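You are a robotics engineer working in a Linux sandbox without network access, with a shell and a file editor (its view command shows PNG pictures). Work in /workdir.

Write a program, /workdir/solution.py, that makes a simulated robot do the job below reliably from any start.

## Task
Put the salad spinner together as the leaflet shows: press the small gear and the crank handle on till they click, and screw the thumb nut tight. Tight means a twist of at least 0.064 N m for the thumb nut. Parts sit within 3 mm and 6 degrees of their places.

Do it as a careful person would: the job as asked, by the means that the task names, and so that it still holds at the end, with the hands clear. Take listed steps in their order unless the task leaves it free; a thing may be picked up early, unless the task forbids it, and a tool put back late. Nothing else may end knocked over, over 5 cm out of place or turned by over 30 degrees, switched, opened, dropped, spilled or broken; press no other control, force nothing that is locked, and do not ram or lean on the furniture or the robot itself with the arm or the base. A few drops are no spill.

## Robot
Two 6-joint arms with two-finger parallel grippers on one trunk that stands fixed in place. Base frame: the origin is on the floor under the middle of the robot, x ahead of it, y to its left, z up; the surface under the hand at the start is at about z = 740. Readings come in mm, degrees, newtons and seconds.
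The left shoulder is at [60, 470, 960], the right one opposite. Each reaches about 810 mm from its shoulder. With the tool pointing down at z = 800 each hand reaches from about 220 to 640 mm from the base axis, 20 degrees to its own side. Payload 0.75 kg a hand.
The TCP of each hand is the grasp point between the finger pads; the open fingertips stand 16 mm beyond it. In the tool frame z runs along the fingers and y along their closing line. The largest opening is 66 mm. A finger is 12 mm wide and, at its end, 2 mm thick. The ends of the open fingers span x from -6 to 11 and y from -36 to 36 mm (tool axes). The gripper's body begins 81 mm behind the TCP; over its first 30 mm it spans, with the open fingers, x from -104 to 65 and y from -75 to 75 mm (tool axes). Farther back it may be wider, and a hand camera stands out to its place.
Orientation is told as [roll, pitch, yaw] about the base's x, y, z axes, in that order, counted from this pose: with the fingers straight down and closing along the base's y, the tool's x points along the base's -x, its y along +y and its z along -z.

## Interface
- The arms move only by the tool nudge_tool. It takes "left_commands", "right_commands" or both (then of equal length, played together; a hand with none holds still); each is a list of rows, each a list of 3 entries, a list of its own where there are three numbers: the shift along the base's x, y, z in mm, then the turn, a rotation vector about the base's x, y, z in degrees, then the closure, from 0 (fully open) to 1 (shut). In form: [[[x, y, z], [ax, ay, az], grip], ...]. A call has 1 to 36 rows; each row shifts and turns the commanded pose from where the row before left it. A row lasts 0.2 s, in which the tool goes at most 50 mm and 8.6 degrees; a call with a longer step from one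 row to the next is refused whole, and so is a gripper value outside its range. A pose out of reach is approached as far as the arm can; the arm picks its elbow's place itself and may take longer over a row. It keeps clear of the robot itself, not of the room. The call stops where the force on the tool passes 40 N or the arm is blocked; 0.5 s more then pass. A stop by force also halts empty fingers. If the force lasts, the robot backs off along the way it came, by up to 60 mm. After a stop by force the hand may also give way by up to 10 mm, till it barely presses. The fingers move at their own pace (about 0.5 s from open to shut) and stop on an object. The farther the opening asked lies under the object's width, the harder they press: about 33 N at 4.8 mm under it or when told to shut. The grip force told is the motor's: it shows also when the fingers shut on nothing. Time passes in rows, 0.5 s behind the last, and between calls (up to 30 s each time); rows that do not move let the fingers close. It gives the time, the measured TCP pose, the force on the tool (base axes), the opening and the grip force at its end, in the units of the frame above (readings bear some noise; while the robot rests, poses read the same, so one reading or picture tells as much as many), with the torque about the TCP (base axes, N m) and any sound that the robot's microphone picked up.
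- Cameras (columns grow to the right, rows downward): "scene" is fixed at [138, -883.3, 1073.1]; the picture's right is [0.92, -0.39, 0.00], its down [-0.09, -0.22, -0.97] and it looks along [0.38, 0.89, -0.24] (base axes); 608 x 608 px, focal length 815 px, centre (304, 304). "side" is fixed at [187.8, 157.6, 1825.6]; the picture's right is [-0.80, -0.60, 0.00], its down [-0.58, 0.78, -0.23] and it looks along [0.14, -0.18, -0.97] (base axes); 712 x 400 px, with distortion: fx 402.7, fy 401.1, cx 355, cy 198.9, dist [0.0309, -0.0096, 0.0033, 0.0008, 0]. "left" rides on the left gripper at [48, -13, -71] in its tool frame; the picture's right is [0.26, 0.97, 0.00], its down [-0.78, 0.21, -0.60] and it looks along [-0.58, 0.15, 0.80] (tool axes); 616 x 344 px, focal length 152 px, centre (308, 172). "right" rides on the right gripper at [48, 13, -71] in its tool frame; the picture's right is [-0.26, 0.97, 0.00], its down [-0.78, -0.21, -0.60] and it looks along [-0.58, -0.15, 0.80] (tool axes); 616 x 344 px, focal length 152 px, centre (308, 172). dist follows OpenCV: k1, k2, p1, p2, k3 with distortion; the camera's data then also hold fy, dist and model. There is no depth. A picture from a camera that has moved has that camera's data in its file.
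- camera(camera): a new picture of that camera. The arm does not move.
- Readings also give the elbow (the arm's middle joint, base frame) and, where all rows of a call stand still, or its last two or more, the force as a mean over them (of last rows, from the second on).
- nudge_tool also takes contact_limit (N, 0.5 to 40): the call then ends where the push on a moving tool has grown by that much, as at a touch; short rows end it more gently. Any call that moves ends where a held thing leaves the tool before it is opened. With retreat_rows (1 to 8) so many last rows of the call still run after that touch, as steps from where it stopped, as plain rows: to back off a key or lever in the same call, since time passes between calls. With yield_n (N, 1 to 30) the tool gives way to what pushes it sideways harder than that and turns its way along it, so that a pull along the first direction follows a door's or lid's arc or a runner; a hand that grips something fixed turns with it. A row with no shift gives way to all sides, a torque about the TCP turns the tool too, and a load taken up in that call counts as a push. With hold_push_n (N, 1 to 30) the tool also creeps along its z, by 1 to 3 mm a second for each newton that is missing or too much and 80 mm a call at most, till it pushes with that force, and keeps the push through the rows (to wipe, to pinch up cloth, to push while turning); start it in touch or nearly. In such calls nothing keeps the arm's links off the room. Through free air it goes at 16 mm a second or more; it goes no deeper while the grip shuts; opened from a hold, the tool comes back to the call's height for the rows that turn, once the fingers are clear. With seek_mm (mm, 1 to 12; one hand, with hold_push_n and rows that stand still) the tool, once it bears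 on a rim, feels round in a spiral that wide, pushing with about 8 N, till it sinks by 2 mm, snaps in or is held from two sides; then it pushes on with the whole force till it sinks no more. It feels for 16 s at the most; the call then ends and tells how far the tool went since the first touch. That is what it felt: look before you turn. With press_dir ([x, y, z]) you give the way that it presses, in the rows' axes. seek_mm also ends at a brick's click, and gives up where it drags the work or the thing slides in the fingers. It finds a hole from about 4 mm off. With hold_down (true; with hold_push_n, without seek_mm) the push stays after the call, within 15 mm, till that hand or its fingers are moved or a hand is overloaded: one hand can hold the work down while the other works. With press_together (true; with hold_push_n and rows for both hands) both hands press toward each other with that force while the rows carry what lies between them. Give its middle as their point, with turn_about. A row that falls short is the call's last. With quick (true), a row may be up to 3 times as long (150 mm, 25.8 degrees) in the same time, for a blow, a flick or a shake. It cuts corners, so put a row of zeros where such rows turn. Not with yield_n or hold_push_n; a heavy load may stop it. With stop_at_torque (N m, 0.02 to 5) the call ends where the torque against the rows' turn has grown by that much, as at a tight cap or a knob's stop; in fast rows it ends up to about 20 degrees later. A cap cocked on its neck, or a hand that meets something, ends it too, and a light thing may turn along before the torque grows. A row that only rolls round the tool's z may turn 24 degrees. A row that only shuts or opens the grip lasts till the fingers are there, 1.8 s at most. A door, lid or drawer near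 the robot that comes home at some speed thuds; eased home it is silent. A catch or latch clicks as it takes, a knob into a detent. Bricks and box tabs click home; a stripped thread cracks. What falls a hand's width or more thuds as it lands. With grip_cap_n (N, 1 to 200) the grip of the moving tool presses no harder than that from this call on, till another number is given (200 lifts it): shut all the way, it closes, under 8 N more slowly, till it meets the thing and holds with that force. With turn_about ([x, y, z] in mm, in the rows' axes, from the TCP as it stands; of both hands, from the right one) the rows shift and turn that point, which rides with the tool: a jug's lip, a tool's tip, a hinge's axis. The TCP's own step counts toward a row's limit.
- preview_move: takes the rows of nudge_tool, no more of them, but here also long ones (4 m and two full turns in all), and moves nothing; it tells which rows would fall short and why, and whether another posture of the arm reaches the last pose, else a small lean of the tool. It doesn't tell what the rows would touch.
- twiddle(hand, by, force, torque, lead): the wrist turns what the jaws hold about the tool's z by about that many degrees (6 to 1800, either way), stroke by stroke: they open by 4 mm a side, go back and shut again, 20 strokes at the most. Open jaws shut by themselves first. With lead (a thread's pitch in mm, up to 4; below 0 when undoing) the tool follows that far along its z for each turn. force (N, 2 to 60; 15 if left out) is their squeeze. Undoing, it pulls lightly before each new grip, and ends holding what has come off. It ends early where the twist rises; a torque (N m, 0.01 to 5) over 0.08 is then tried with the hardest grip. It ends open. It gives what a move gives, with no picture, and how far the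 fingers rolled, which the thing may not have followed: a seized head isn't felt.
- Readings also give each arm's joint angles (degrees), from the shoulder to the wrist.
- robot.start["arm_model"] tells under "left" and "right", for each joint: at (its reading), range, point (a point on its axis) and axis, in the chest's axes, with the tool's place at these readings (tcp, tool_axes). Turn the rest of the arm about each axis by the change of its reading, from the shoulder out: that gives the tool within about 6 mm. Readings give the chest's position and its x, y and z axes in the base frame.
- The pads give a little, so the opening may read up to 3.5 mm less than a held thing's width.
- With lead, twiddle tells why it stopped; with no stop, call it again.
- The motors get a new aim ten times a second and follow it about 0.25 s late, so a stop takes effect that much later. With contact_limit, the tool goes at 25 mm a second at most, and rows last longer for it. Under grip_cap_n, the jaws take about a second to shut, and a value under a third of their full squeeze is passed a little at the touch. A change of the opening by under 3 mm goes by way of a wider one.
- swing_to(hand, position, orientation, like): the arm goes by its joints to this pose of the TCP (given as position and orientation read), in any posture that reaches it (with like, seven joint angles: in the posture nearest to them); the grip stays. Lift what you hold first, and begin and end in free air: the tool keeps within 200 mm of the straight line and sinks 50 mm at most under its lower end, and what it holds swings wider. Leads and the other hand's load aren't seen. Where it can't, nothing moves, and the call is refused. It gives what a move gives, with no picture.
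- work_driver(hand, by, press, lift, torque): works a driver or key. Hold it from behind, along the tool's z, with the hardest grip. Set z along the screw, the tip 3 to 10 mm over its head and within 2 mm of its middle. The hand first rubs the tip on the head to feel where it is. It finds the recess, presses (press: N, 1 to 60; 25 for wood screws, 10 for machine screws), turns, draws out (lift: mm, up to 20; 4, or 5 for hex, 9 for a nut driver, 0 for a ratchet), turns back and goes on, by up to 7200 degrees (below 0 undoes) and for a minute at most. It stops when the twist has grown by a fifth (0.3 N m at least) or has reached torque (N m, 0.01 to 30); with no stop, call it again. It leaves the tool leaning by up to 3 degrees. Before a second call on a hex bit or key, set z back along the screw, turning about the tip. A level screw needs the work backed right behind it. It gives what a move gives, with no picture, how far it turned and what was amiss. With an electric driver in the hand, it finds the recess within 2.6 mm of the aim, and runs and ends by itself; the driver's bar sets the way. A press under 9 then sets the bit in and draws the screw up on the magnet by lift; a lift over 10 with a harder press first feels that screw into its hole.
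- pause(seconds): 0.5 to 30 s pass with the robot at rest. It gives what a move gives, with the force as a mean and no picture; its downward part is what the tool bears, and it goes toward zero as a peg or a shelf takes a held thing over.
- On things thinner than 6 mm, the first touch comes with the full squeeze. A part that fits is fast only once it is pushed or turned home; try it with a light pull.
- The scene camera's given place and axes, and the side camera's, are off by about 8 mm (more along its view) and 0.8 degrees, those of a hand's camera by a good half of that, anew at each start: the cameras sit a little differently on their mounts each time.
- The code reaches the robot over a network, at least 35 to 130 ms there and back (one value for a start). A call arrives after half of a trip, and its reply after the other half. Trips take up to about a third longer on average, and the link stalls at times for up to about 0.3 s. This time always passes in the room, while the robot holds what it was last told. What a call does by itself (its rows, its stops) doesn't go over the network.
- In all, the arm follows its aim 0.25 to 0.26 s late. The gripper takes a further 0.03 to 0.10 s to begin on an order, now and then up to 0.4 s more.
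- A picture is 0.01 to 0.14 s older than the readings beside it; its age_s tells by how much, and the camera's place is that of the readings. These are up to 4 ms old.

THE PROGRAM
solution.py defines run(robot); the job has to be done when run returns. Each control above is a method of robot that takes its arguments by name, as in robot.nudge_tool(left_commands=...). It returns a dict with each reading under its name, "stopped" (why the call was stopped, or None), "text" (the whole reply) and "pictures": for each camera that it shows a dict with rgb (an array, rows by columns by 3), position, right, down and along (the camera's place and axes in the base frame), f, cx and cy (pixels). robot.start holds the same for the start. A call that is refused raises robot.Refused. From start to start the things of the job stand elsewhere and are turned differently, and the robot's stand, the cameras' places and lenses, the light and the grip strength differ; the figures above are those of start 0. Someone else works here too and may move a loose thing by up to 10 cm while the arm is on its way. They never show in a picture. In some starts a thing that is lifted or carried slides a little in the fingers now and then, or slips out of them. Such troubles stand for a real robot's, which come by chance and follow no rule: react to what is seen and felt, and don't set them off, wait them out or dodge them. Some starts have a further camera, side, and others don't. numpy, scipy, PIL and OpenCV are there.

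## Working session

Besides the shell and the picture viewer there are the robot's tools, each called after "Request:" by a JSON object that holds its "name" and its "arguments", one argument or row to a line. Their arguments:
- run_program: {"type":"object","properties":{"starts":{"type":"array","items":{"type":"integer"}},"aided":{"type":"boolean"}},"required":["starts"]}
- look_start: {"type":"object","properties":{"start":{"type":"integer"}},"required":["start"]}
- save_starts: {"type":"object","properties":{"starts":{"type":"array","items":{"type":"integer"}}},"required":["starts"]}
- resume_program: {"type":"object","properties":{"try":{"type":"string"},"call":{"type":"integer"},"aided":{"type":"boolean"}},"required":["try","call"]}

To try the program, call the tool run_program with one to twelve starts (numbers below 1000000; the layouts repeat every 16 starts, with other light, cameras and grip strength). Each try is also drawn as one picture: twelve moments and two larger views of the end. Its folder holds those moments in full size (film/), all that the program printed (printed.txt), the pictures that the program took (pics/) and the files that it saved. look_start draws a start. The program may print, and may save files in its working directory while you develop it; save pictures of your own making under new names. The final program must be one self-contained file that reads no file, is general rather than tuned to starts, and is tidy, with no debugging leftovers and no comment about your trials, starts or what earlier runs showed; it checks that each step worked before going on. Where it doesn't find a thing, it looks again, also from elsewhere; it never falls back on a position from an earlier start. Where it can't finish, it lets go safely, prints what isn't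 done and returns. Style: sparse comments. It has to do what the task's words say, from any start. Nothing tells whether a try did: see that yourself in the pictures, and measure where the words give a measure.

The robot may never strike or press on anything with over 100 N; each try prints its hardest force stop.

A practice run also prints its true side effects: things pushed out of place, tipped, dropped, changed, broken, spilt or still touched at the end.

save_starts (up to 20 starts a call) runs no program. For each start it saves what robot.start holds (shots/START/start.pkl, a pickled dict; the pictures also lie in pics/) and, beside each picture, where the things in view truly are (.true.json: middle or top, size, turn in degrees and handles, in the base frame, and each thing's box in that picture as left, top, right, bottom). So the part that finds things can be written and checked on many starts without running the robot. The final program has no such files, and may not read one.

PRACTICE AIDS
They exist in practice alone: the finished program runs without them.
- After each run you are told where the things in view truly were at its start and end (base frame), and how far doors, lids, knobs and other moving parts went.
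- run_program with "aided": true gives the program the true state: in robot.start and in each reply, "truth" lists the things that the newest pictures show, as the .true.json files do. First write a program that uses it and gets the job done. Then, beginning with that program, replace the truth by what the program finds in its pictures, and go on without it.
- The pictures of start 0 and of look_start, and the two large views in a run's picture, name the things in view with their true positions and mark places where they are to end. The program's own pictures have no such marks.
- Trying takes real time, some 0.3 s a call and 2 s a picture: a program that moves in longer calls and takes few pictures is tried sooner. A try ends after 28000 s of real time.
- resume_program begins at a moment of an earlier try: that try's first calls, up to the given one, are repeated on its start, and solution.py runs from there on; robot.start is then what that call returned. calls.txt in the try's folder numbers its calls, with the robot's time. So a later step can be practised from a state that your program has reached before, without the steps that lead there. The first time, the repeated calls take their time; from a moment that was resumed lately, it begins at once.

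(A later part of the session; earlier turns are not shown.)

```bash
cd /workdir; ls; ls runs | tail -5; wc -l src/*
```

```text
arm0.py
base.py
basket_set.pkl
build.py
cal.pkl
cmd.txt
dev.py
e1.py
e2.py
e3.py
e4.py
e5.py
e6.py
e7.py
ed.py
fin.py
fing.pkl
fing.py
fing2.py
handle_set.pkl
handle_set2.pkl
hook.py
kin.py
kin_.py
lens2.py
lg.py
pics
plot.py
rp.py
runs
shots
sm.py
solution.py
src
src_old1
start0
sv.pkl
t1.py
t10.py
t11.py
t12.py
t13.py
t14.py
t15.py
t16.py
t17.py
t18.py
t19.py
t2.py
t20.py
t21.py
t22.py
t23.py
t24.py
t25.py
t26.py
t27.py
t28.py
t29.py
t3.py
t30.py
t31.py
t32.py
t33.py
t34.py
t35.py
t36.py
t37.py
t38.py
t39.py
t4.py
t40.py
t41.py
t42.py
t43.py
t44.py
t45.py
t46.py
t47.py
t48.py
t49.py
t5.py
t50.py
t51.py
t52.py
t53.py
t54.py
t55.py
t56.py
t57.py
t58.py
t59.py
t6.py
t60.py
t61.py
t62.py
t63.py
t64.py
t65.py
t7.py
t8.py
t9.py
util.py
v
vis0.py
vis0_.py
x1.py
x10.py
x11.py
x12.py
x13.py
x14.py
x15.py
x16.py
x17.py
x2.py
x3.py
x4.py
x5.py
x6.py
x7.py
x8.py
x9.py
xr.py
050_start92
051_start89
051_start90
051_start91
051_start93
  115 src/10_geometry.py
  175 src/20_vision.py
  113 src/30_shapes.py
  166 src/35_find.py
  269 src/40_arm.py
  752 src/50_job.py
 1590 total
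```

```bash
cd /workdir; cat src/50_job.py
```

```text
# ---------------------------------------------------------------- the table

class Table:
    """A map of where the bare top shows and where the trays stand."""

    CORNER, SIZE, STEP = np.array([160.0, -640.0]), (150, 320), 4.0

    def __init__(self, views, parts):
        self.cells = np.dstack([*(np.indices(self.SIZE) * self.STEP + self.CORNER[:, None, None]), np.zeros(self.SIZE)])
        wood = np.max([v.from_above(v.colour("wood") * v.clear(), TABLE, self.CORNER, self.SIZE, self.STEP) for v in views], 0)
        covered = (wood < 0.5) & (self.distance(parts["bowl"].p) > 78)
        self.tray = cv2.morphologyEx(covered.astype(np.uint8), cv2.MORPH_OPEN, np.ones((21, 21), np.uint8))
        self.margin = sum(cv2.distanceTransform(m, cv2.DIST_L2, 5) for m in (self.tray, 1 - self.tray)) * self.STEP
        self.front = min(pose.p[0] - FACES[name][0] for name, pose in parts.items())

    def distance(self, p):
        return np.linalg.norm(self.cells - flat(p), axis=2)

    def cell(self, p):
        return np.unravel_index(np.argmin(self.distance(p)), self.SIZE)

    def height(self, p):
        return TABLE + 4.0 * self.tray[self.cell(p)]

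    def rims(self, p):
        """The trays' rims near p, as upright cylinders: x, y, radius, top."""
        cells = self.cells[(self.tray > 0) & (self.margin <= self.STEP) & (self.distance(p) < 70)]
        return np.c_[cells[:, :2], np.tile([4.0, TABLE + 12], (len(cells), 1))]

    def best(self, cost, what):
        if not np.isfinite(cost.min()):
            raise Failed(f"there is no free place for the {what}")
        p = self.cells[np.unravel_index(np.argmin(cost), self.SIZE)]
        return flat(p, self.height(p))


# ---------------------------------------------------------------- the job

HEIGHTS = {"bowl": 86, "basket": 64, "disc": 44, "lid": 54, "gear": 14, "wheel": 37, "nut": 14, "handle": 30}
WIDTHS = {"basket": 24, "disc": 10.5, "lid": 29, "gear": 31, "wheel": 20.5, "nut": 25.7, "handle": 22}
# how high over a part's underside the fingertips stay
TIPS = {"basket": 14, "disc": 11, "lid": 10.5, "gear": 2, "wheel": 10, "nut": 3.5, "handle": 12}
SMALL = ("gear", "wheel", "nut", "handle")
# what a part goes on, how far off its axis, the heights at which it enters and sits, what it may lack, the push
Seat = namedtuple("Seat", "parent x entry home slack force")
SEATS = {
    "basket": Seat("bowl", 0, 25, 9, 5.0, 4), "disc": Seat("basket", 0, 64, 58, 3.0, 4),
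    "lid": Seat("disc", 0, 44, 13, 3.5, 4), "gear": Seat("lid", 0, 31, 21, 2.5, 16),
    "wheel": Seat("lid", STUD, 54, 21, 3.0, 4), "nut": Seat("wheel", 0, 33, 30, 1.5, 4),
    "handle": Seat("wheel", PIN, 37, 22, 2.5, 16),
}
CLICKS = ("gear", "handle")


def tool_frame(yaw, lean):
    return spin(yaw) @ rot([0, -lean, 0]) @ DOWN


def tool_yaw(R):
    return heading(R[:, 1]) - 90


def placed(name, pose):
    return [pose.p + solid @ pose.R.T for solid in SHAPES[name].solids]


def stud_error(p, R):
    """How far the stud of a lid in that pose points past the right shoulder."""
    return wrap(heading(shoulder("right") - p) - heading(R[:, 0]))


def clearance(points, cylinders):
    """How near the points come to each of these upright cylinders: x, y, radius, top."""
    sideways = np.linalg.norm(points[:, None, :2] - cylinders[:, :2], axis=2) - cylinders[:, 2]
    return np.maximum(sideways, points[:, None, 2] - cylinders[:, 3]).min(0)


def elbow_room(offset):
    """By how much the gripper clears the spinner and its crank when it picks something at that offset from it."""
    crank = 60 * unit([-0.55, -0.83, 0])
    return np.minimum(np.linalg.norm(offset[..., :2], axis=-1) - 145, np.linalg.norm((offset - crank)[..., :2], axis=-1) - 135)


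def gripper_points(width):
    body = np.mgrid[-104:66:13, -75:76:15, -81:-80].reshape(3, -1).T
    camera = np.mgrid[35:66:15, -30:31:15, -62:-61].reshape(3, -1).T
    fingers = [(a + (b - a) * t) for s in finger_solids(width) for a, b in zip(s[:4], s[4:]) for t in (0, 0.2, 0.5)]
    return np.vstack([body, camera, fingers])


class Job:
    def __init__(self, robot):
        self.link = Link(robot)
        self.arms = {side: Arm(self.link, side) for side in SIDE}
        self.calibration = Calibration(self.arms.values())
        self.parts, self.mounted, self.views, self.doubted, self.carriers = {}, ["bowl"], [], set(), {}
        self.table, self.spot = None, np.array([390.0, 0.0, TABLE])
        self.beyond_pin = 1.2  # the handle's push tips the pin outward

    @property
    def ceiling(self):
        """The height at which a part or the fingertips pass over everything."""
        return max([TABLE + HEIGHTS["bowl"]] + [pose.p[2] + HEIGHTS[name] for name, pose in self.parts.items()]) + 30

    # ------------------------------------------------------------ looking round

    def park(self, arm):
        rest = np.array([300.0, self.spot[1] + 350.0 * SIDE[arm.side], 1000.0])
        if norm(arm.pose[0] - rest) > 40:
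            arm.closure = 0.0
            arm.travel(rest, tool_frame(heading(self.spot - rest), 0), self.ceiling + 40, 45.0)

    def other(self, side):
        return self.arms["left" if side == "right" else "right"]

    def take(self, side):
        """That arm, with the other one out of its way."""
        self.park(self.other(side))
        return self.arms[side]

    def nearest(self, p):
        return self.take(min(SIDE, key=lambda side: norm(shoulder(side) - p)))

    def lean_for(self, arm, p, reach=REACH):
        """How far the tool has to lean away from the shoulder to get to p."""
        yaw = heading(p - arm.shoulder)
        return next((a for a in range(41) if arm.stretch(p, tool_frame(yaw, a)) < reach), 41)

    def look_from(self, arm, p, height=0.0):
        p = flat(p, max(height, self.ceiling + 10))
        R = tool_frame(heading(p - arm.shoulder), min(self.lean_for(arm, p), 30))
        arm.closure = 0.0
        arm.travel(arm.drawn_in(p, R), R, p[2], 45.0)
        return arm.look()

    def set_up_cameras(self):
        self.views = []
        for side, arm in self.arms.items():
            views = [arm.look()]
            arm.bias += views[0].read[0] - arm.read("position")
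            for x in (500, 320):
                arm.travel(np.array([x, 240.0 * SIDE[side], 1000.0]), DOWN, 960.0, 45.0)
                views.append(arm.look())
            arm.lens = calibrate_lens(side, views)
            for view in views:
                view.place().maps.clear()
            arm.gain = white_balance(views[-1])
            for view in views:
                view.maps.clear()
            self.views += views

    def survey(self):
        self.set_up_cameras()
        self.calibration.sightings, close = [], []
        for view in self.views:
            for name in ("lid", "disc"):
                pose = detect(view, name)
                if pose and pose.score > 0.7:
                    self.calibration.add(view, name, pose, TABLE + 4, name)
        self.calibration.update()
        self.find_in_survey()
        for side, name in (("left", "disc"), ("right", "lid")):
            arm, group = self.take(side), name
            for back in (70, -30):
                p = (self.parts.get(name) or self.search(name)).p
                view = self.look_from(arm, p - back * unit(flat(p - arm.shoulder)))
                pose = detect(view, name, near=p, within=130)
                if pose:
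                    group += " moved" * (norm(flat(pose.p - p)) > 18)
                    self.calibration.add(view, name, pose, TABLE + 4, group)
                    self.parts[name] = pose
            close.append(view)
            self.calibration.update()
        self.find_in_survey()
        for name in FACES:
            if name not in self.parts:
                self.search(name)
        for view in close:
            self.review(view.place(), view.p)
        self.table = Table(self.views, self.parts)

    def taken_up(self, name):
        """Where a loose part can't be, since a large one stands there."""
        return [(pose.p, 85) for other, pose in self.parts.items() if name in SMALL and other not in SMALL]

    def find_in_survey(self):
        for name in FACES:
            found = [(pose.score / (1 + (norm(flat(pose.p - view.eye)) / 400) ** 2), pose) for view in self.views
                     for pose in [detect(view.place(), name, avoid=self.taken_up(name))] if pose]
            if found:
                self.parts[name] = max(found, key=lambda c: c[0])[1]

    def review(self, view, about):
        """Notes where the loose parts round that place have been moved to; tells whether any was."""
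        moved = False
        for name, old in self.parts.items():
            if name not in self.mounted + [view.arm.holds] and norm(flat(old.p - about)) < FACES[name][0] + 210:
                pose = detect(view, name, near=old.p, within=115, avoid=self.taken_up(name), known=old.R)
                if pose and pose.score > 0.4 and norm(flat(pose.p - old.p)) > 35:
                    self.parts[name], moved = pose, True
        return moved

    def level_of(self, name):
        """The height of a mounted part's underside."""
        return TABLE if name == "bowl" else self.level_of(SEATS[name].parent) + SEATS[name].home

    def search(self, name):
        """Looks for the part all over the table, beginning where it was last."""
        places = [np.array([x, y, 0.0]) for y in (-420, -220, 0, 220, 420) for x in (340, 500)]
        last = self.parts[name].p if name in self.parts else places[2]
        levels = [(self.level_of(name), ())] if name in self.mounted else [(TABLE + 2, self.taken_up(name))]
        if "lid" in self.mounted and name not in self.mounted:
            levels.append((self.level_of("lid") + 9, [(self.entry(name), 6)]))
        for place in [last] + sorted(places, key=lambda p: norm(flat(p - last))):
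            view = self.look_from(self.nearest(place), place, 920.0)
            for level, avoid in levels:
                pose = detect(view, name, level, place, 260, avoid)
                if pose and (level < TABLE + 15 or norm(flat(pose.p - self.parts["bowl"].p)) < 130):
                    self.parts[name] = pose
                    return pose
        raise Failed(f"the {name} is nowhere to be seen")

    def inspect(self, arm, name):
        """A close look with the open hand at a part of the spinner; what is mounted is taken to have moved along."""
        for _ in range(3):
            old = self.parts[name].p
            view = self.look_from(self.take(arm.side), old - 15 * unit(flat(old - arm.shoulder)))
            pose = detect(view, name, self.level_of(name), old, 130, known=self.parts[name].R) or self.search(name)
            for other in self.mounted:
                self.parts[other].p = self.parts[other].p + flat(pose.p - old) * (self.parts[other] is not pose)
            self.parts[name] = pose
            if norm(flat(pose.p - old)) < 25:
                return view
        raise Failed(f"the {name} can't be seen from close by")

    # ------------------------------------------------------------ picking up and setting down

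    def obstacles(self, name):
        found = [(*pose.p[:2], 92 if other == "bowl" else FACES[other][0] + 3,
                  pose.p[2] + {"lid": 10, "disc": 11, "wheel": 22}.get(other, HEIGHTS[other]))
                 for other, pose in self.parts.items() if other != name]
        pegs = [(*self.parts[other].at(x)[:2], 6, self.parts[other].p[2] + HEIGHTS[other])
                for other, x in (("disc", 0), ("lid", STUD), ("wheel", PIN)) if other != name]
        return np.array(found + pegs)

    def grasps(self, arm, name, lean):
        """Ways to take the part, as cost and tool's pose. A standing one is taken with at least that lean."""
        pose = self.parts[name]
        if lies(pose):
            end, axis = (pose.at(PIN, 21), 0) if name == "wheel" else (pose.at(0, 23), 2)
            for turn, tilt in [(0, -35), *product((0, 180), (0, 15, 30))]:
                R = tool_frame(heading(pose.R[:, axis]) + turn, tilt)
                yield (tilt + 35) * 2, end - R @ [3, 0, 8], R
            return
        middle, span = (heading(-pose.R[:, 0]), 20) if name in ("lid", "wheel") else (heading(pose.p - arm.shoulder), 150)
        ways, tipped = {0: 0.0}, swing(UP, pose.R[:, 2]) if tilt_of(pose.R) > 3 else np.eye(3)
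        if name == "lid":
            ways = {back: abs(stud_error(self.spot, spin(heading(arm.shoulder - self.spot) + back))) for back in (0, 180)}
        for turn, back in product(range(-span, span + 1, 10), ways):
            for tilt in np.arange(lean, 41, 2.0):
                R = tool_frame(middle + turn + back, tilt)
                low = min((R @ [x, 0, 15.65])[2] for x in (-1, 8.65))
                p, R = pose.p + tipped @ flat(-R @ [2.5, 0, 10], TIPS[name] - low), tipped @ R
                if arm.stretch(p + 40 * UP, R) < REACH:
                    yield tilt + abs(turn) / span * 3 + ways[back], p, R
                    break

    def plan_grasp(self, arm, name, lean, kept=None):
        """The cost and the tool's pose of the best grasp; one close to the orientation kept is preferred."""
        points, best = gripper_points(WIDTHS[name] + 18), (np.inf, None, None)
        obstacles, rims = self.obstacles(name), self.table.rims(self.parts[name].p)
        for cost, p, R in self.grasps(arm, name, lean):
            world, joints = p + points @ R.T, np.abs(arm.inverse(p, R))
            cost += (2 * np.maximum(12 - clearance(world, obstacles), 0).sum() + 5 * max(joints[5] - 160, 0)
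                     + 1.5 * np.max(6 - clearance(world, rims), initial=0)
                     + 5 * (kept is not None and norm(rotvec(R @ kept.T)) > 25))
            if arm.stretch(p + 40 * UP, R) < REACH and joints[4] < 118 and cost < best[0]:
                best = cost, p, R
        return best

    def pick(self, arm, name, lean):
        for _ in range(6):
            _, p, R = self.plan_grasp(arm, name, lean)
            if p is None:
                raise Failed(f"the {name} is out of the {arm.side} arm's reach")
            old = flat(self.parts[name].p, footing(name, self.parts[name]))
            arm.closure = 0.0
            arm.travel(arm.drawn_in(flat(p, max(p[2] + 42, old[2] + HEIGHTS[name] + 28)), R), R,
                       self.ceiling + 10 if norm(flat(arm.pose[0] - p)) > 25 else 0.0, 40.0)
            pose = detect(arm.look(), name, old[2], old, 120, known=self.parts[name].R)
            if pose is None:
                self.search(name)
                self.take(arm.side)
                continue
            self.parts[name] = pose
            error = footing(name, pose) - self.table.height(pose.p)
            if name in SMALL and abs(error) < 5:
                pose.p[2] -= error / 2
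            _, q, Q = self.plan_grasp(arm, name, lean, R)
            if q is None or norm(q - p) > 20 or norm(rotvec(Q @ R.T)) > 25:
                continue
            arm.closure = 1 - (WIDTHS[name] + 18) / OPEN
< truncated lines 305-452 >
...       lift = 24 + max((HEIGHTS[name] for name in SMALL for t in np.linspace(0, 1, 9)
                                 if norm(flat(bowl + t * (self.spot - bowl) - self.parts[name].p)) < 105), default=0)
                arm.rise(lift, 8.0)
                arm.travel(there + lift * UP, R, 0.0, 12.0)
                arm.lower(there - 3 * UP, R)
                self.parts["bowl"].p = self.spot.copy()
            arm.grip(30)
        arm.move(arm.pose[0] - 50 * R[:, 2], R, 15.0)

    def make_room(self):
        """Sets the bowl where both arms reach it, with no small part close by."""
        self.inspect(self.nearest(self.parts["bowl"].p), "bowl")
        self.spot = self.choose_spot()
        for _ in range(5):
            for name in SMALL:
                if elbow_room(self.parts[name].p - self.spot) < 0:
                    self.set_aside(name)
            if norm(flat(self.parts["bowl"].p - self.spot)) < 16:
                return
            arm = self.nearest(self.parts["bowl"].p)
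            if self.review(self.inspect(arm, "bowl"), self.spot):
                self.spot = self.choose_spot()
            else:
                self.move_bowl(arm)
                self.inspect(arm, "bowl")
        raise Failed("the bowl could not be set in reach")

    # ------------------------------------------------------------ putting parts on

    def entry(self, name):
        seat = SEATS[name]
        return self.parts[seat.parent].at(seat.x + self.beyond_pin * (name == "handle"), seat.entry)

    def lid_turn(self, arm, p):
        """The lid's turn, within that arm's reach, with which its stud points at the right shoulder."""
        easy = self.level_turn(arm, p)
        error = stud_error(p, easy)
        for angle in np.linspace(error - np.clip(error, -25, 25), 0, 12):
            tool = arm.tool_pose(p + 35 * UP, spin(angle) @ easy)
            if arm.stretch(*tool) < REACH - 5 and abs(arm.inverse(*tool)[5]) < 160:
                break
        return spin(angle) @ easy

    def meshing_turn(self, arm, stud):
        """The wheel's turn that puts its teeth between the gear's, with the crank pointing outward."""
        gear = self.parts["gear"]
        outward = heading(stud - gear.p)
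        return spin(outward + wrap(6 - 0.4 * wrap(heading(gear.R[:, 0]) - outward, 30), 12))

    def bowl_change(self, before):
        """How much of the bowl's foot differs from an earlier picture of the idle hand."""
        now, bowl = before.arm.look(), self.parts["bowl"].p
        foot = np.vstack([turned((r, 0), (r, 20)) for r in range(56, 100, 4)])
        foot = now.pixels(bowl + foot[foot @ unit(flat(now.eye - bowl)) > 15])
        a, b = (np.diff(np.log([view.sample(gaussian_filter(layer, 1) + 15, foot) for layer in np.moveaxis(view.rgb, 2, 0)]), axis=0)
                for view in (before, now))
        return np.mean(np.linalg.norm(a - b - np.median(a - b, 1)[:, None], axis=0) > 0.09)

    def measure(self, arm):
        """Looks at the held part and at what it goes on; gives how high it stands over its seat."""
        view, name = arm.look(), arm.holds
        seat = SEATS[name]
        part, parent = self.measure_held(arm, view), self.parts[seat.parent]
        if name == "handle":
            view.hide(view.hidden + placed("nut", Pose(parent.at(0, 22))))
        if name in SMALL:
            pose = fit(SHAPES[seat.parent], [view], parent, (6, 3, 2, 1.5), (4, 4, 2), 1.0, 3.0 * (seat.parent == "wheel") + 0.01)
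            if pose.support > 0.35:
                self.parts[seat.parent] = parent = pose
            elif part.p[2] > self.entry(name)[2] + (18 if pose.support > 0.15 else 4):
                raise Failed(f"the {seat.parent} is not where it was")
        gap = part.p[2] - parent.at(seat.x, seat.home)[2]
        unseen = not part.support and (name in SMALL or gap > seat.entry - seat.home)
        if unseen or gap < -6 or name == "handle" and tilt_of(part.R) > 14:
            raise Failed(f"the {name} sits askew in the fingers")
        return gap

    def lid_under_handle(self, arm, lid):
        view = arm.look()
        view.hide(placed("handle", arm.part_pose()) + placed("wheel", self.parts["wheel"]))
        guesses = [Pose(lid.p + shift, lid.R) for shift in [0] + [5 * toward(a) for a in range(0, 360, 90)]]
        return max((fit(SHAPES["lid"], [view], guess, (8, 4, 2, 1.5), (4, 4, 4), 4.0) for guess in guesses),
                   key=lambda pose: pose.support)

    def press_on_pin(self, arm, p, Q):
        """Feeds the handle bit by bit past the pin's top at p, then on till it clicks. False if it catches there."""
        level = self.lid_under_handle(arm, self.parts["lid"])
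        for depth in (0, 4):
            left = arm.push(*arm.tool_pose(p - depth * UP, Q), 0.0)
            lid = self.lid_under_handle(arm, level)
            tips = lid.support < 0.7 * level.support or tilt_of(lid.R) > 3.2
            if self.link.snapped:
                return True
            if tips or left > 2.5:
                self.beyond_pin = min(self.beyond_pin + 1.2 * tips, 3.6)
                return False
        arm.push(*arm.tool_pose(flat(arm.part_pose().p, p[2] - 20), Q), SEATS["handle"].force)
        if not self.link.snapped:
            raise Failed("the handle does not click on")
        return True

    def insert(self, arm, name, Q):
        """Brings the held part down on its seat; where it catches, tries again a little to the side."""
        seat = SEATS[name]
        depth, self.link.snapped = seat.entry - seat.home, False
        out = unit(flat(self.entry(name) - arm.shoulder))
        across, stride = np.cross(UP, out), 1.3 if name in SMALL else 3.0
        for a, b in ((0, 0), (0, 0), (-1, 0), (1, 0), (0, 1), (0, -1), (1.5, 1.5), (-1.5, -1.5), (1.5, -1.5), (-1.5, 1.5)):
            target = lambda: self.entry(name) + stride * (a * out + b * across)
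            arm.lower(*arm.tool_pose(target() + (10 if name == "handle" else 8) * UP, Q))
            if self.measure(arm) > depth:
                arm.aim(arm.held.p, target(), 0.55 if name in ("nut", "handle") else 0.8)
            arm.dip(max(arm.part_pose().p[2] - target()[2], 0) + 3)
            if name == "handle":
                if self.press_on_pin(arm, target(), Q):
                    return
                arm.rise(22, 5.0)
                self.measure(arm)
                continue
            home = target() - (depth + 5) * UP
            arm.push(*arm.tool_pose(home, Q), 0.0)
            if name in CLICKS and self.link.snapped:
                return
            gap = self.measure(arm)
            if gap < depth - 2 or gap < seat.slack:
                arm.push(*arm.tool_pose(flat(arm.part_pose().p, home[2]), Q), seat.force)
                if name in CLICKS and self.link.snapped:
                    return
                gap = self.measure(arm) if gap > seat.slack else gap
            if gap < seat.slack:
                return
            if name == "wheel" and gap < 13:
                Q = spin(wrap(heading(Q[:, 0]) + 4 - heading(self.entry(name) - self.parts["gear"].p), 12)
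                         + heading(self.entry(name) - self.parts["gear"].p))
            arm.rise(max(depth - gap, 0) + (9 if name == "nut" else 16), 5.0)
        raise Failed(f"the {name} does not go on")

    def seated(self, arm, name):
        """Looks whether the part sits in its place."""
        seat = SEATS[name]
        home = self.parts[seat.parent].at(seat.x, seat.home)
        view = self.look_from(arm, home - 15 * unit(flat(home - arm.shoulder)))
        pose = detect(view, name, home[2], home, 45, known=self.parts[name].R)
        if pose is None:
            return False
        self.parts[name] = pose
        off = 25 if name in ("basket", "lid") else 7  # these two only sink when centred, and may take the bowl along
        return norm(flat(pose.p - home)) < off and pose.p[2] - home[2] < seat.slack + 1.5 and tilt_of(pose.R) < 4

    def press_home(self, arm, name):
        """Presses on the part's top with the shut fingers."""
        if self.seated(arm, name):
            R, top = arm.pose[1], self.parts[name].at(0, HEIGHTS[name])
            p = top - R @ [3.8, 0, 15.65]
            arm.closure = 1.0
            arm.travel(p + 25 * UP, R, 0.0, 15.0)
            arm.lower(p + 4 * UP, R)
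            arm.push(p - 8 * UP, R, 28.0, 3.0)
            arm.rise(35)

    def put_on(self, name):
        if name in self.carriers and name not in self.mounted and self.seated(self.take(self.carriers[name]), name):
            return self.mounted.append(name)
        arm, lean, needed = self.choose_arm(name, self.entry(name))
        if name in SMALL and needed > max(lean + 8, 20):
            self.set_aside(name)
            arm, lean, _ = self.choose_arm(name, self.entry(name))
        covers = name not in SMALL and norm(flat(self.parts[name].p - self.parts["bowl"].p)) < 60
        view = self.inspect(arm, name if covers else SEATS[name].parent)
        if name == "basket" and norm(flat(self.parts["bowl"].p - self.spot)) > 30:
            self.make_room()
            view = self.inspect(self.take(arm.side), "bowl")
        if name == "wheel":
            self.parts["gear"] = detect(view, "gear", self.level_of("gear"), self.parts["lid"].p, 20) or self.parts["gear"]
        before, target = None, self.entry(name)
        if name not in SMALL:
            before, self.carriers[name] = self.other(arm.side).look(), arm.side
        self.pick(arm, name, self.lean_for(arm, target + 35 * UP, REACH - 15))
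        if lies(self.parts[name]):
            raise Failed(f"the {name} has fallen over")
        Q = {"wheel": self.meshing_turn, "lid": self.lid_turn}.get(name, self.level_turn)(arm, target)
        self.carry(arm, target + 25 * UP if name in SMALL else flat(target, self.ceiling), Q)
        self.measure(arm)
        if before and name not in self.doubted and self.bowl_change(before) > 0.16:
            self.doubted.add(name)
            raise Failed("the spinner seems to have been moved")
        self.insert(arm, name, Q)
        self.release(arm)
        if name in CLICKS and not self.link.snapped:
            self.press_home(arm, name)
        if not self.seated(arm, name) and not (name in CLICKS and self.link.snapped):
            raise Failed(f"the {name} is not in its place")
        self.mounted += [name] * (name not in self.mounted)

    def turn_lid(self):
        """Puts the lid on anew if its stud points away from the right arm."""
        if abs(stud_error(self.parts["lid"].p, self.parts["lid"].R)) > 50:
            self.put_on("lid")

    # ------------------------------------------------------------ the thumb nut

    def find_nut(self, view):
        wheel = self.parts["wheel"]
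        nut = detect(view, "nut", min(self.parts["nut"].p[2], wheel.p[2] + 27), wheel.p, 40)
        if nut is None:
            raise Failed("the nut is not on the stud")
        self.parts["nut"] = nut
        return flat(nut.p, wheel.p[2] + 43)

    def turn_till_tight(self, arm, free):
        """Small turns at the thread's end, bearing down so that the spinner stays put. free is the idle torque."""
        arm.grip(0, grip_cap_n=20)
        p, R = arm.pose
        arm.move(p - 4 * UP, R)
        twists = [0.0, 0.0]
        while len(twists) < 14 and arm.twist < 170 and sum(twists[-2:]) < 0.32 and twists[-1] < 0.22:
            arm.roll(2.5)
            twists.append(arm.read("torque")[2] - free)
        arm.send([arm.joints])
        return max(twists) > 0.22 or sorted(twists)[-3] > 0.11 or sum(twists[-2:]) > 0.32

    def screw_nut(self):
        arm = self.nearest(self.parts["nut"].p)
        arm.reset_command()
        p = self.find_nut(self.inspect(arm, "wheel"))
        R = tool_frame(heading(p - arm.shoulder) + 150, 0)
        arm.closure = 1 - 38 / OPEN
        arm.travel(p + 35 * UP, R, 0.0)
        if not arm.lower(p + UP, R):
            raise Failed("the fingers don't get round the nut")
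        arm.send([arm.joints])
        free, tight = [0.0], False
        for _ in range(14):
            arm.grip(0, grip_cap_n=15)
            if abs(arm.width - WIDTHS["nut"]) > 2.5:
                break
            stopped = arm.roll(150 - arm.twist, 20.0, stop_at_torque=0.08)
            free += [] if stopped else [arm.read("torque")[2]]
            arm.grip(37)
            if stopped:
                arm.roll(min(100 - arm.twist, 0))
                p = self.find_nut(arm.look())
                arm.aim(np.zeros(3), flat(p, arm.pose[0][2]), 1.2)
                tight = self.turn_till_tight(arm, np.median(free))
                if tight:
                    break
                arm.grip(37)
            miss = p - arm.pose[0]
            arm.play_rows([(0.6 * miss * (np.abs(miss) > [1.5, 1.5, 2.0]), np.zeros(3))])
            arm.roll(-150 - arm.twist)
        arm.grip(38, grip_cap_n=200)
        arm.rise(35)
        self.find_nut(self.inspect(arm, "wheel"))
        if not tight or self.parts["nut"].p[2] - self.parts["wheel"].p[2] > 26.5:
            raise Failed("the nut is not tight")

    # ------------------------------------------------------------ the whole job

    def let_go(self):
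        """Sets down what a hand still holds, and draws the hands up."""
        for arm in self.arms.values():
            name = arm.holds
            if name and arm.width > 0.5 * WIDTHS[name]:
                arm.rise(max(self.ceiling - arm.part_pose().p[2], 0), 8.0)
                self.put_aside(arm)
            elif arm.pose[0][2] < self.ceiling - 10:
                arm.grip(min(arm.width + 14, OPEN), grip_cap_n=200)
                arm.rise(self.ceiling + 10 - arm.pose[0][2])
            arm.holds = None

    def attempt(self, step, tries=6):
        for _ in range(tries):
            try:
                self.let_go()
                step()
                return True
            except Failed as trouble:
                print(f"Trouble: {trouble}.")
        return False

    def steps(self):
        put = lambda name: lambda: self.put_on(name)
        return [("find the parts", self.survey), ("set the bowl in reach", self.make_room),
                ("put the basket in", put("basket")), ("put the drive disc on", put("disc")),
                ("put the lid on", put("lid")), ("turn the lid's stud into reach", self.turn_lid),
                ("press the small gear on", put("gear")), ("put the crank wheel on", put("wheel")),
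                ("put the thumb nut on", put("nut")), ("screw the thumb nut tight", self.screw_nut),
                ("press the crank handle on", put("handle"))]

    def clear_hands(self):
        for arm in self.arms.values():
            self.park(arm)


def run(robot):
    job = Job(robot)
    steps = job.steps()
    while steps and job.attempt(steps[0][1]):
        steps.pop(0)
    job.attempt(job.clear_hands)
    print("Not done: " + "; ".join(words for words, _ in steps) if steps else "The salad spinner is put together.")
```

```bash
cd /workdir; sed -n 295,460p src/50_job.py
```

```text
                self.take(arm.side)
                continue
            self.parts[name] = pose
            error = footing(name, pose) - self.table.height(pose.p)
            if name in SMALL and abs(error) < 5:
                pose.p[2] -= error / 2
            _, q, Q = self.plan_grasp(arm, name, lean, R)
            if q is None or norm(q - p) > 20 or norm(rotvec(Q @ R.T)) > 25:
                continue
            arm.closure = 1 - (WIDTHS[name] + 18) / OPEN
            arm.move(q + 24 * UP, Q)
            if arm.lower(q, Q) or arm.pose[0][2] < q[2] + (3 if name in ("gear", "nut") else 5):
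                arm.grip(0)
                if abs(arm.width - WIDTHS[name] + 3 * (name == "wheel" and lies(pose))) < 2.5:
                    p, R = arm.pose
                    arm.holds, arm.held = name, Pose(R.T @ (pose.p - p) * [1, 0, 1], R.T @ pose.R)
                    return arm.rise(25, 8.0)
                arm.grip(WIDTHS[name] + 18)
            arm.rise(45)
        raise Failed(f"the {name} could not be gripped")

    def carry(self, arm, p, Q):
        """Takes the held part over everything to that pose."""
        tool, R = arm.tool_pose(p, Q)
        arm.travel(arm.drawn_in(tool, R), R, tool[2] + max(self.ceiling - p[2], 0), 25.0)

    def level_turn(self, arm, p):
        """The held part's turn with which it lies level at p and the tool looks away from the shoulder."""
        return spin(heading(arm.part_pose().R[:, 0]) + heading(p - arm.shoulder) - tool_yaw(arm.pose[1]))

    def measure_held(self, arm, view):
        name = arm.holds
        if arm.width < 0.5 * WIDTHS[name]:
            raise Failed(f"the {name} has slipped out of the fingers")
        guess = Pose(view.p + view.R @ arm.held.p, view.R @ arm.held.R)
        start = slide(HELD[name], view, guess, {"wheel": range(-16, 17, 2), "gear": range(-15, 15, 5)}.get(name, (0,)),
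                      (-15, -9, 0, 9, 15) if name == "handle" else (0,))
        tip = 5.0 if name == "handle" else 1.5 if name in SMALL else 3.0
        refine = lambda pose: fit(HELD[name], [view], pose, (3, 2, 1.5), (3, 1, 3), (1.0, tip),
                                  3.0 if name in ("gear", "wheel") else 0.01, spin(tool_yaw(view.R)))
        pose = refine(start)
        if name == "handle":  # it pivots on its knob; white before the white lid, a slide takes good evidence
            knob = guess.at(0, 22)
            tipped = [(abs(a), refine(Pose(knob + T @ (guess.p - knob), T @ guess.R)))
                      for a in range(-16, 49, 8) for T in [rot(a * view.R[:, 1])]]
            pivoted = max(tipped, key=lambda c: c[1].support - 0.004 * c[0])[1]
            pose = pose if 1.1 - pose.support < 0.6 * (1.1 - pivoted.support) else pivoted
        pose = pose if pose.support > (0.1 if name == "basket" else 0.33) else guess
        arm.held = Pose(view.R.T @ (pose.p - view.p), view.R.T @ pose.R, pose.support)
        view.hide(placed(name, pose))
        return pose

    def release(self, arm):
        name, pose = arm.holds, arm.part_pose()
        arm.grip(WIDTHS[name] + 14)
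        self.parts[name], arm.holds = pose, None
        arm.rise(max(30, pose.p[2] + HEIGHTS[name] + 28 - arm.pose[0][2]))

    def free_place(self, arm, name):
        """An even place in easy reach of that arm, clear of the other parts and of the spinner."""
        table, radius = self.table, FACES[name][0]
        room = np.min([table.distance(pose.p) - FACES[other][0] for other, pose in self.parts.items() if other != name], 0)
        room -= radius + 20 * (name == "wheel")
        apart = np.minimum(*(elbow_room(table.cells - p) for p in (self.spot, self.parts["bowl"].p))) - radius
        reach, lack = table.distance(arm.shoulder), lambda have, want: np.maximum(want - have, 0)
        cost = (table.distance(self.parts[name].p) / 20 + lack(room, 70) + 30 * lack(room, 25) + 12 * lack(apart, 8)
                + lack(table.margin - radius, 35) + 30 * lack(table.margin - radius, 12) + lack(500, reach) / 4)
        if lies(self.parts[name]):
            cost += lack(room, 160) + np.abs(reach - 440)
        usable = ((reach > 260) & (reach < 580) & (table.cells[..., 0] > table.front + radius + 10)
                  & (np.abs(table.cells[..., 1]) < 470))
        return table.best(np.where(usable, cost, np.inf), name)

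    def choose_arm(self, name, target=None):
        """The arm that can take the part, and bring it to the target, with the least lean."""
        options = []
        for side, arm in self.arms.items():
            lean = 0 if target is None else self.lean_for(arm, target + 35 * UP, REACH - 15)
            cost, _, R = self.plan_grasp(arm, name, lean)
            if R is not None:
                options.append((cost + 12 * (side == "left"), side, lean, tilt_of(R @ DOWN)))
        if not options:
            self.search(name)
            raise Failed(f"the {name} is out of reach")
        _, side, lean, needed = min(options)
        return self.take(side), lean, needed

    def righting_turn(self, arm, p):
        """The turn in which a fallen part is set down: the handle upright, the wheel on its rim, to tip on its face.

        If the grip doesn't allow that, it is laid down so that the next grip will.
        """
        out = heading(p - arm.shoulder)
        if arm.holds == "wheel":
            Q = tool_frame(out, 72) @ arm.held.R
            return Q if tilt_of(Q) < 70 else spin(out) @ FALLEN["wheel"]
        Q = self.level_turn(arm, p)
        return Q if tilt_of(arm.tool_pose(p, Q)[1] @ DOWN) < 55 else spin(out) @ FALLEN["handle"]

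    def put_aside(self, arm):
        """Sets a large part back, and a small one on a free place."""
        name, self.link.snapped = arm.holds, False
        fallen = lies(self.parts[name])
        for _ in range(3):
            p = self.free_place(arm, name) if name in SMALL else self.parts[name].p
            Q = self.level_turn(arm, p) if name in SMALL else spin(heading(self.parts[name].R[:, 0]))
            if fallen:
                Q = self.righting_turn(arm, p)
                p = p - lowest(name, Q) * UP
            self.carry(arm, p + 70 * UP, Q)
            view = arm.look()
            self.measure_held(arm, view)
            if not self.review(view, p):
                break
        arm.lower(*arm.tool_pose(p + 2 * UP, Q))
        arm.push(*arm.tool_pose(p - 4 * UP, Q), 0.0, 3.0)
        self.release(arm)
        if fallen:
            self.search(name)

    def set_aside(self, name):
        arm = self.choose_arm(name)[0]
        self.pick(arm, name, 0)
        self.put_aside(arm)

    # ------------------------------------------------------------ making room

    def choose_spot(self):
        """Where on the bare table both arms can work on the spinner."""
        table, bowl = self.table, self.parts["bowl"].p
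        cost = sum((np.maximum(table.distance(shoulder(side)) - 560, 0) / scale) ** 2
                   for side, scale in (("left", 40), ("right", 50)))
        cost += sum(0.5 * (elbow_room(self.parts[name].p - table.cells) < 5) for name in SMALL)
        cost += (np.maximum(100 - table.margin, 0) / 18) ** 2 + table.distance(bowl) / 800 + 0.3
        usable = (table.tray == 0) & (table.margin > 82) & (table.cells[..., 0] > max(table.front + 68, 350))
        for name in ("basket", "disc", "lid"):
            usable &= table.distance(self.parts[name].p) > FACES[name][0] + 105
        cost[table.cell(bowl)] -= 0.3
        usable[table.cell(bowl)] = True
        return table.best(np.where(usable, cost, np.inf), "bowl")

    def move_bowl(self, arm):
        bowl = self.parts["bowl"].p
        out = unit(flat(arm.shoulder - bowl))
        R = rot(np.cross(UP, out) * 11) @ spin(heading(out * SIDE[arm.side]) - 90) @ DOWN
        p = flat(bowl + out * 85.5 - R[:, 0] * 2.5, TABLE + 80)
        arm.closure = 0.45
        arm.travel(p - 45 * R[:, 2], R, 0.0)
        pose = detect(arm.look(), "bowl", TABLE, bowl, 130)
        if pose and norm(flat(pose.p - bowl)) > 12:
            return
        arm.move(p - 15 * R[:, 2], R, 10.0)
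        if arm.lower(p, R):
            arm.grip(0)
            if 1.2 < arm.width < 7:
                p, R = arm.pose
                there = p + flat(self.spot - bowl)
                lift = 24 + max((HEIGHTS[name] for name in SMALL for t in np.linspace(0, 1, 9)
                                 if norm(flat(bowl + t * (self.spot - bowl) - self.parts[name].p)) < 105), default=0)
                arm.rise(lift, 8.0)
                arm.travel(there + lift * UP, R, 0.0, 12.0)
                arm.lower(there - 3 * UP, R)
                self.parts["bowl"].p = self.spot.copy()
            arm.grip(30)
        arm.move(arm.pose[0] - 50 * R[:, 2], R, 15.0)
```

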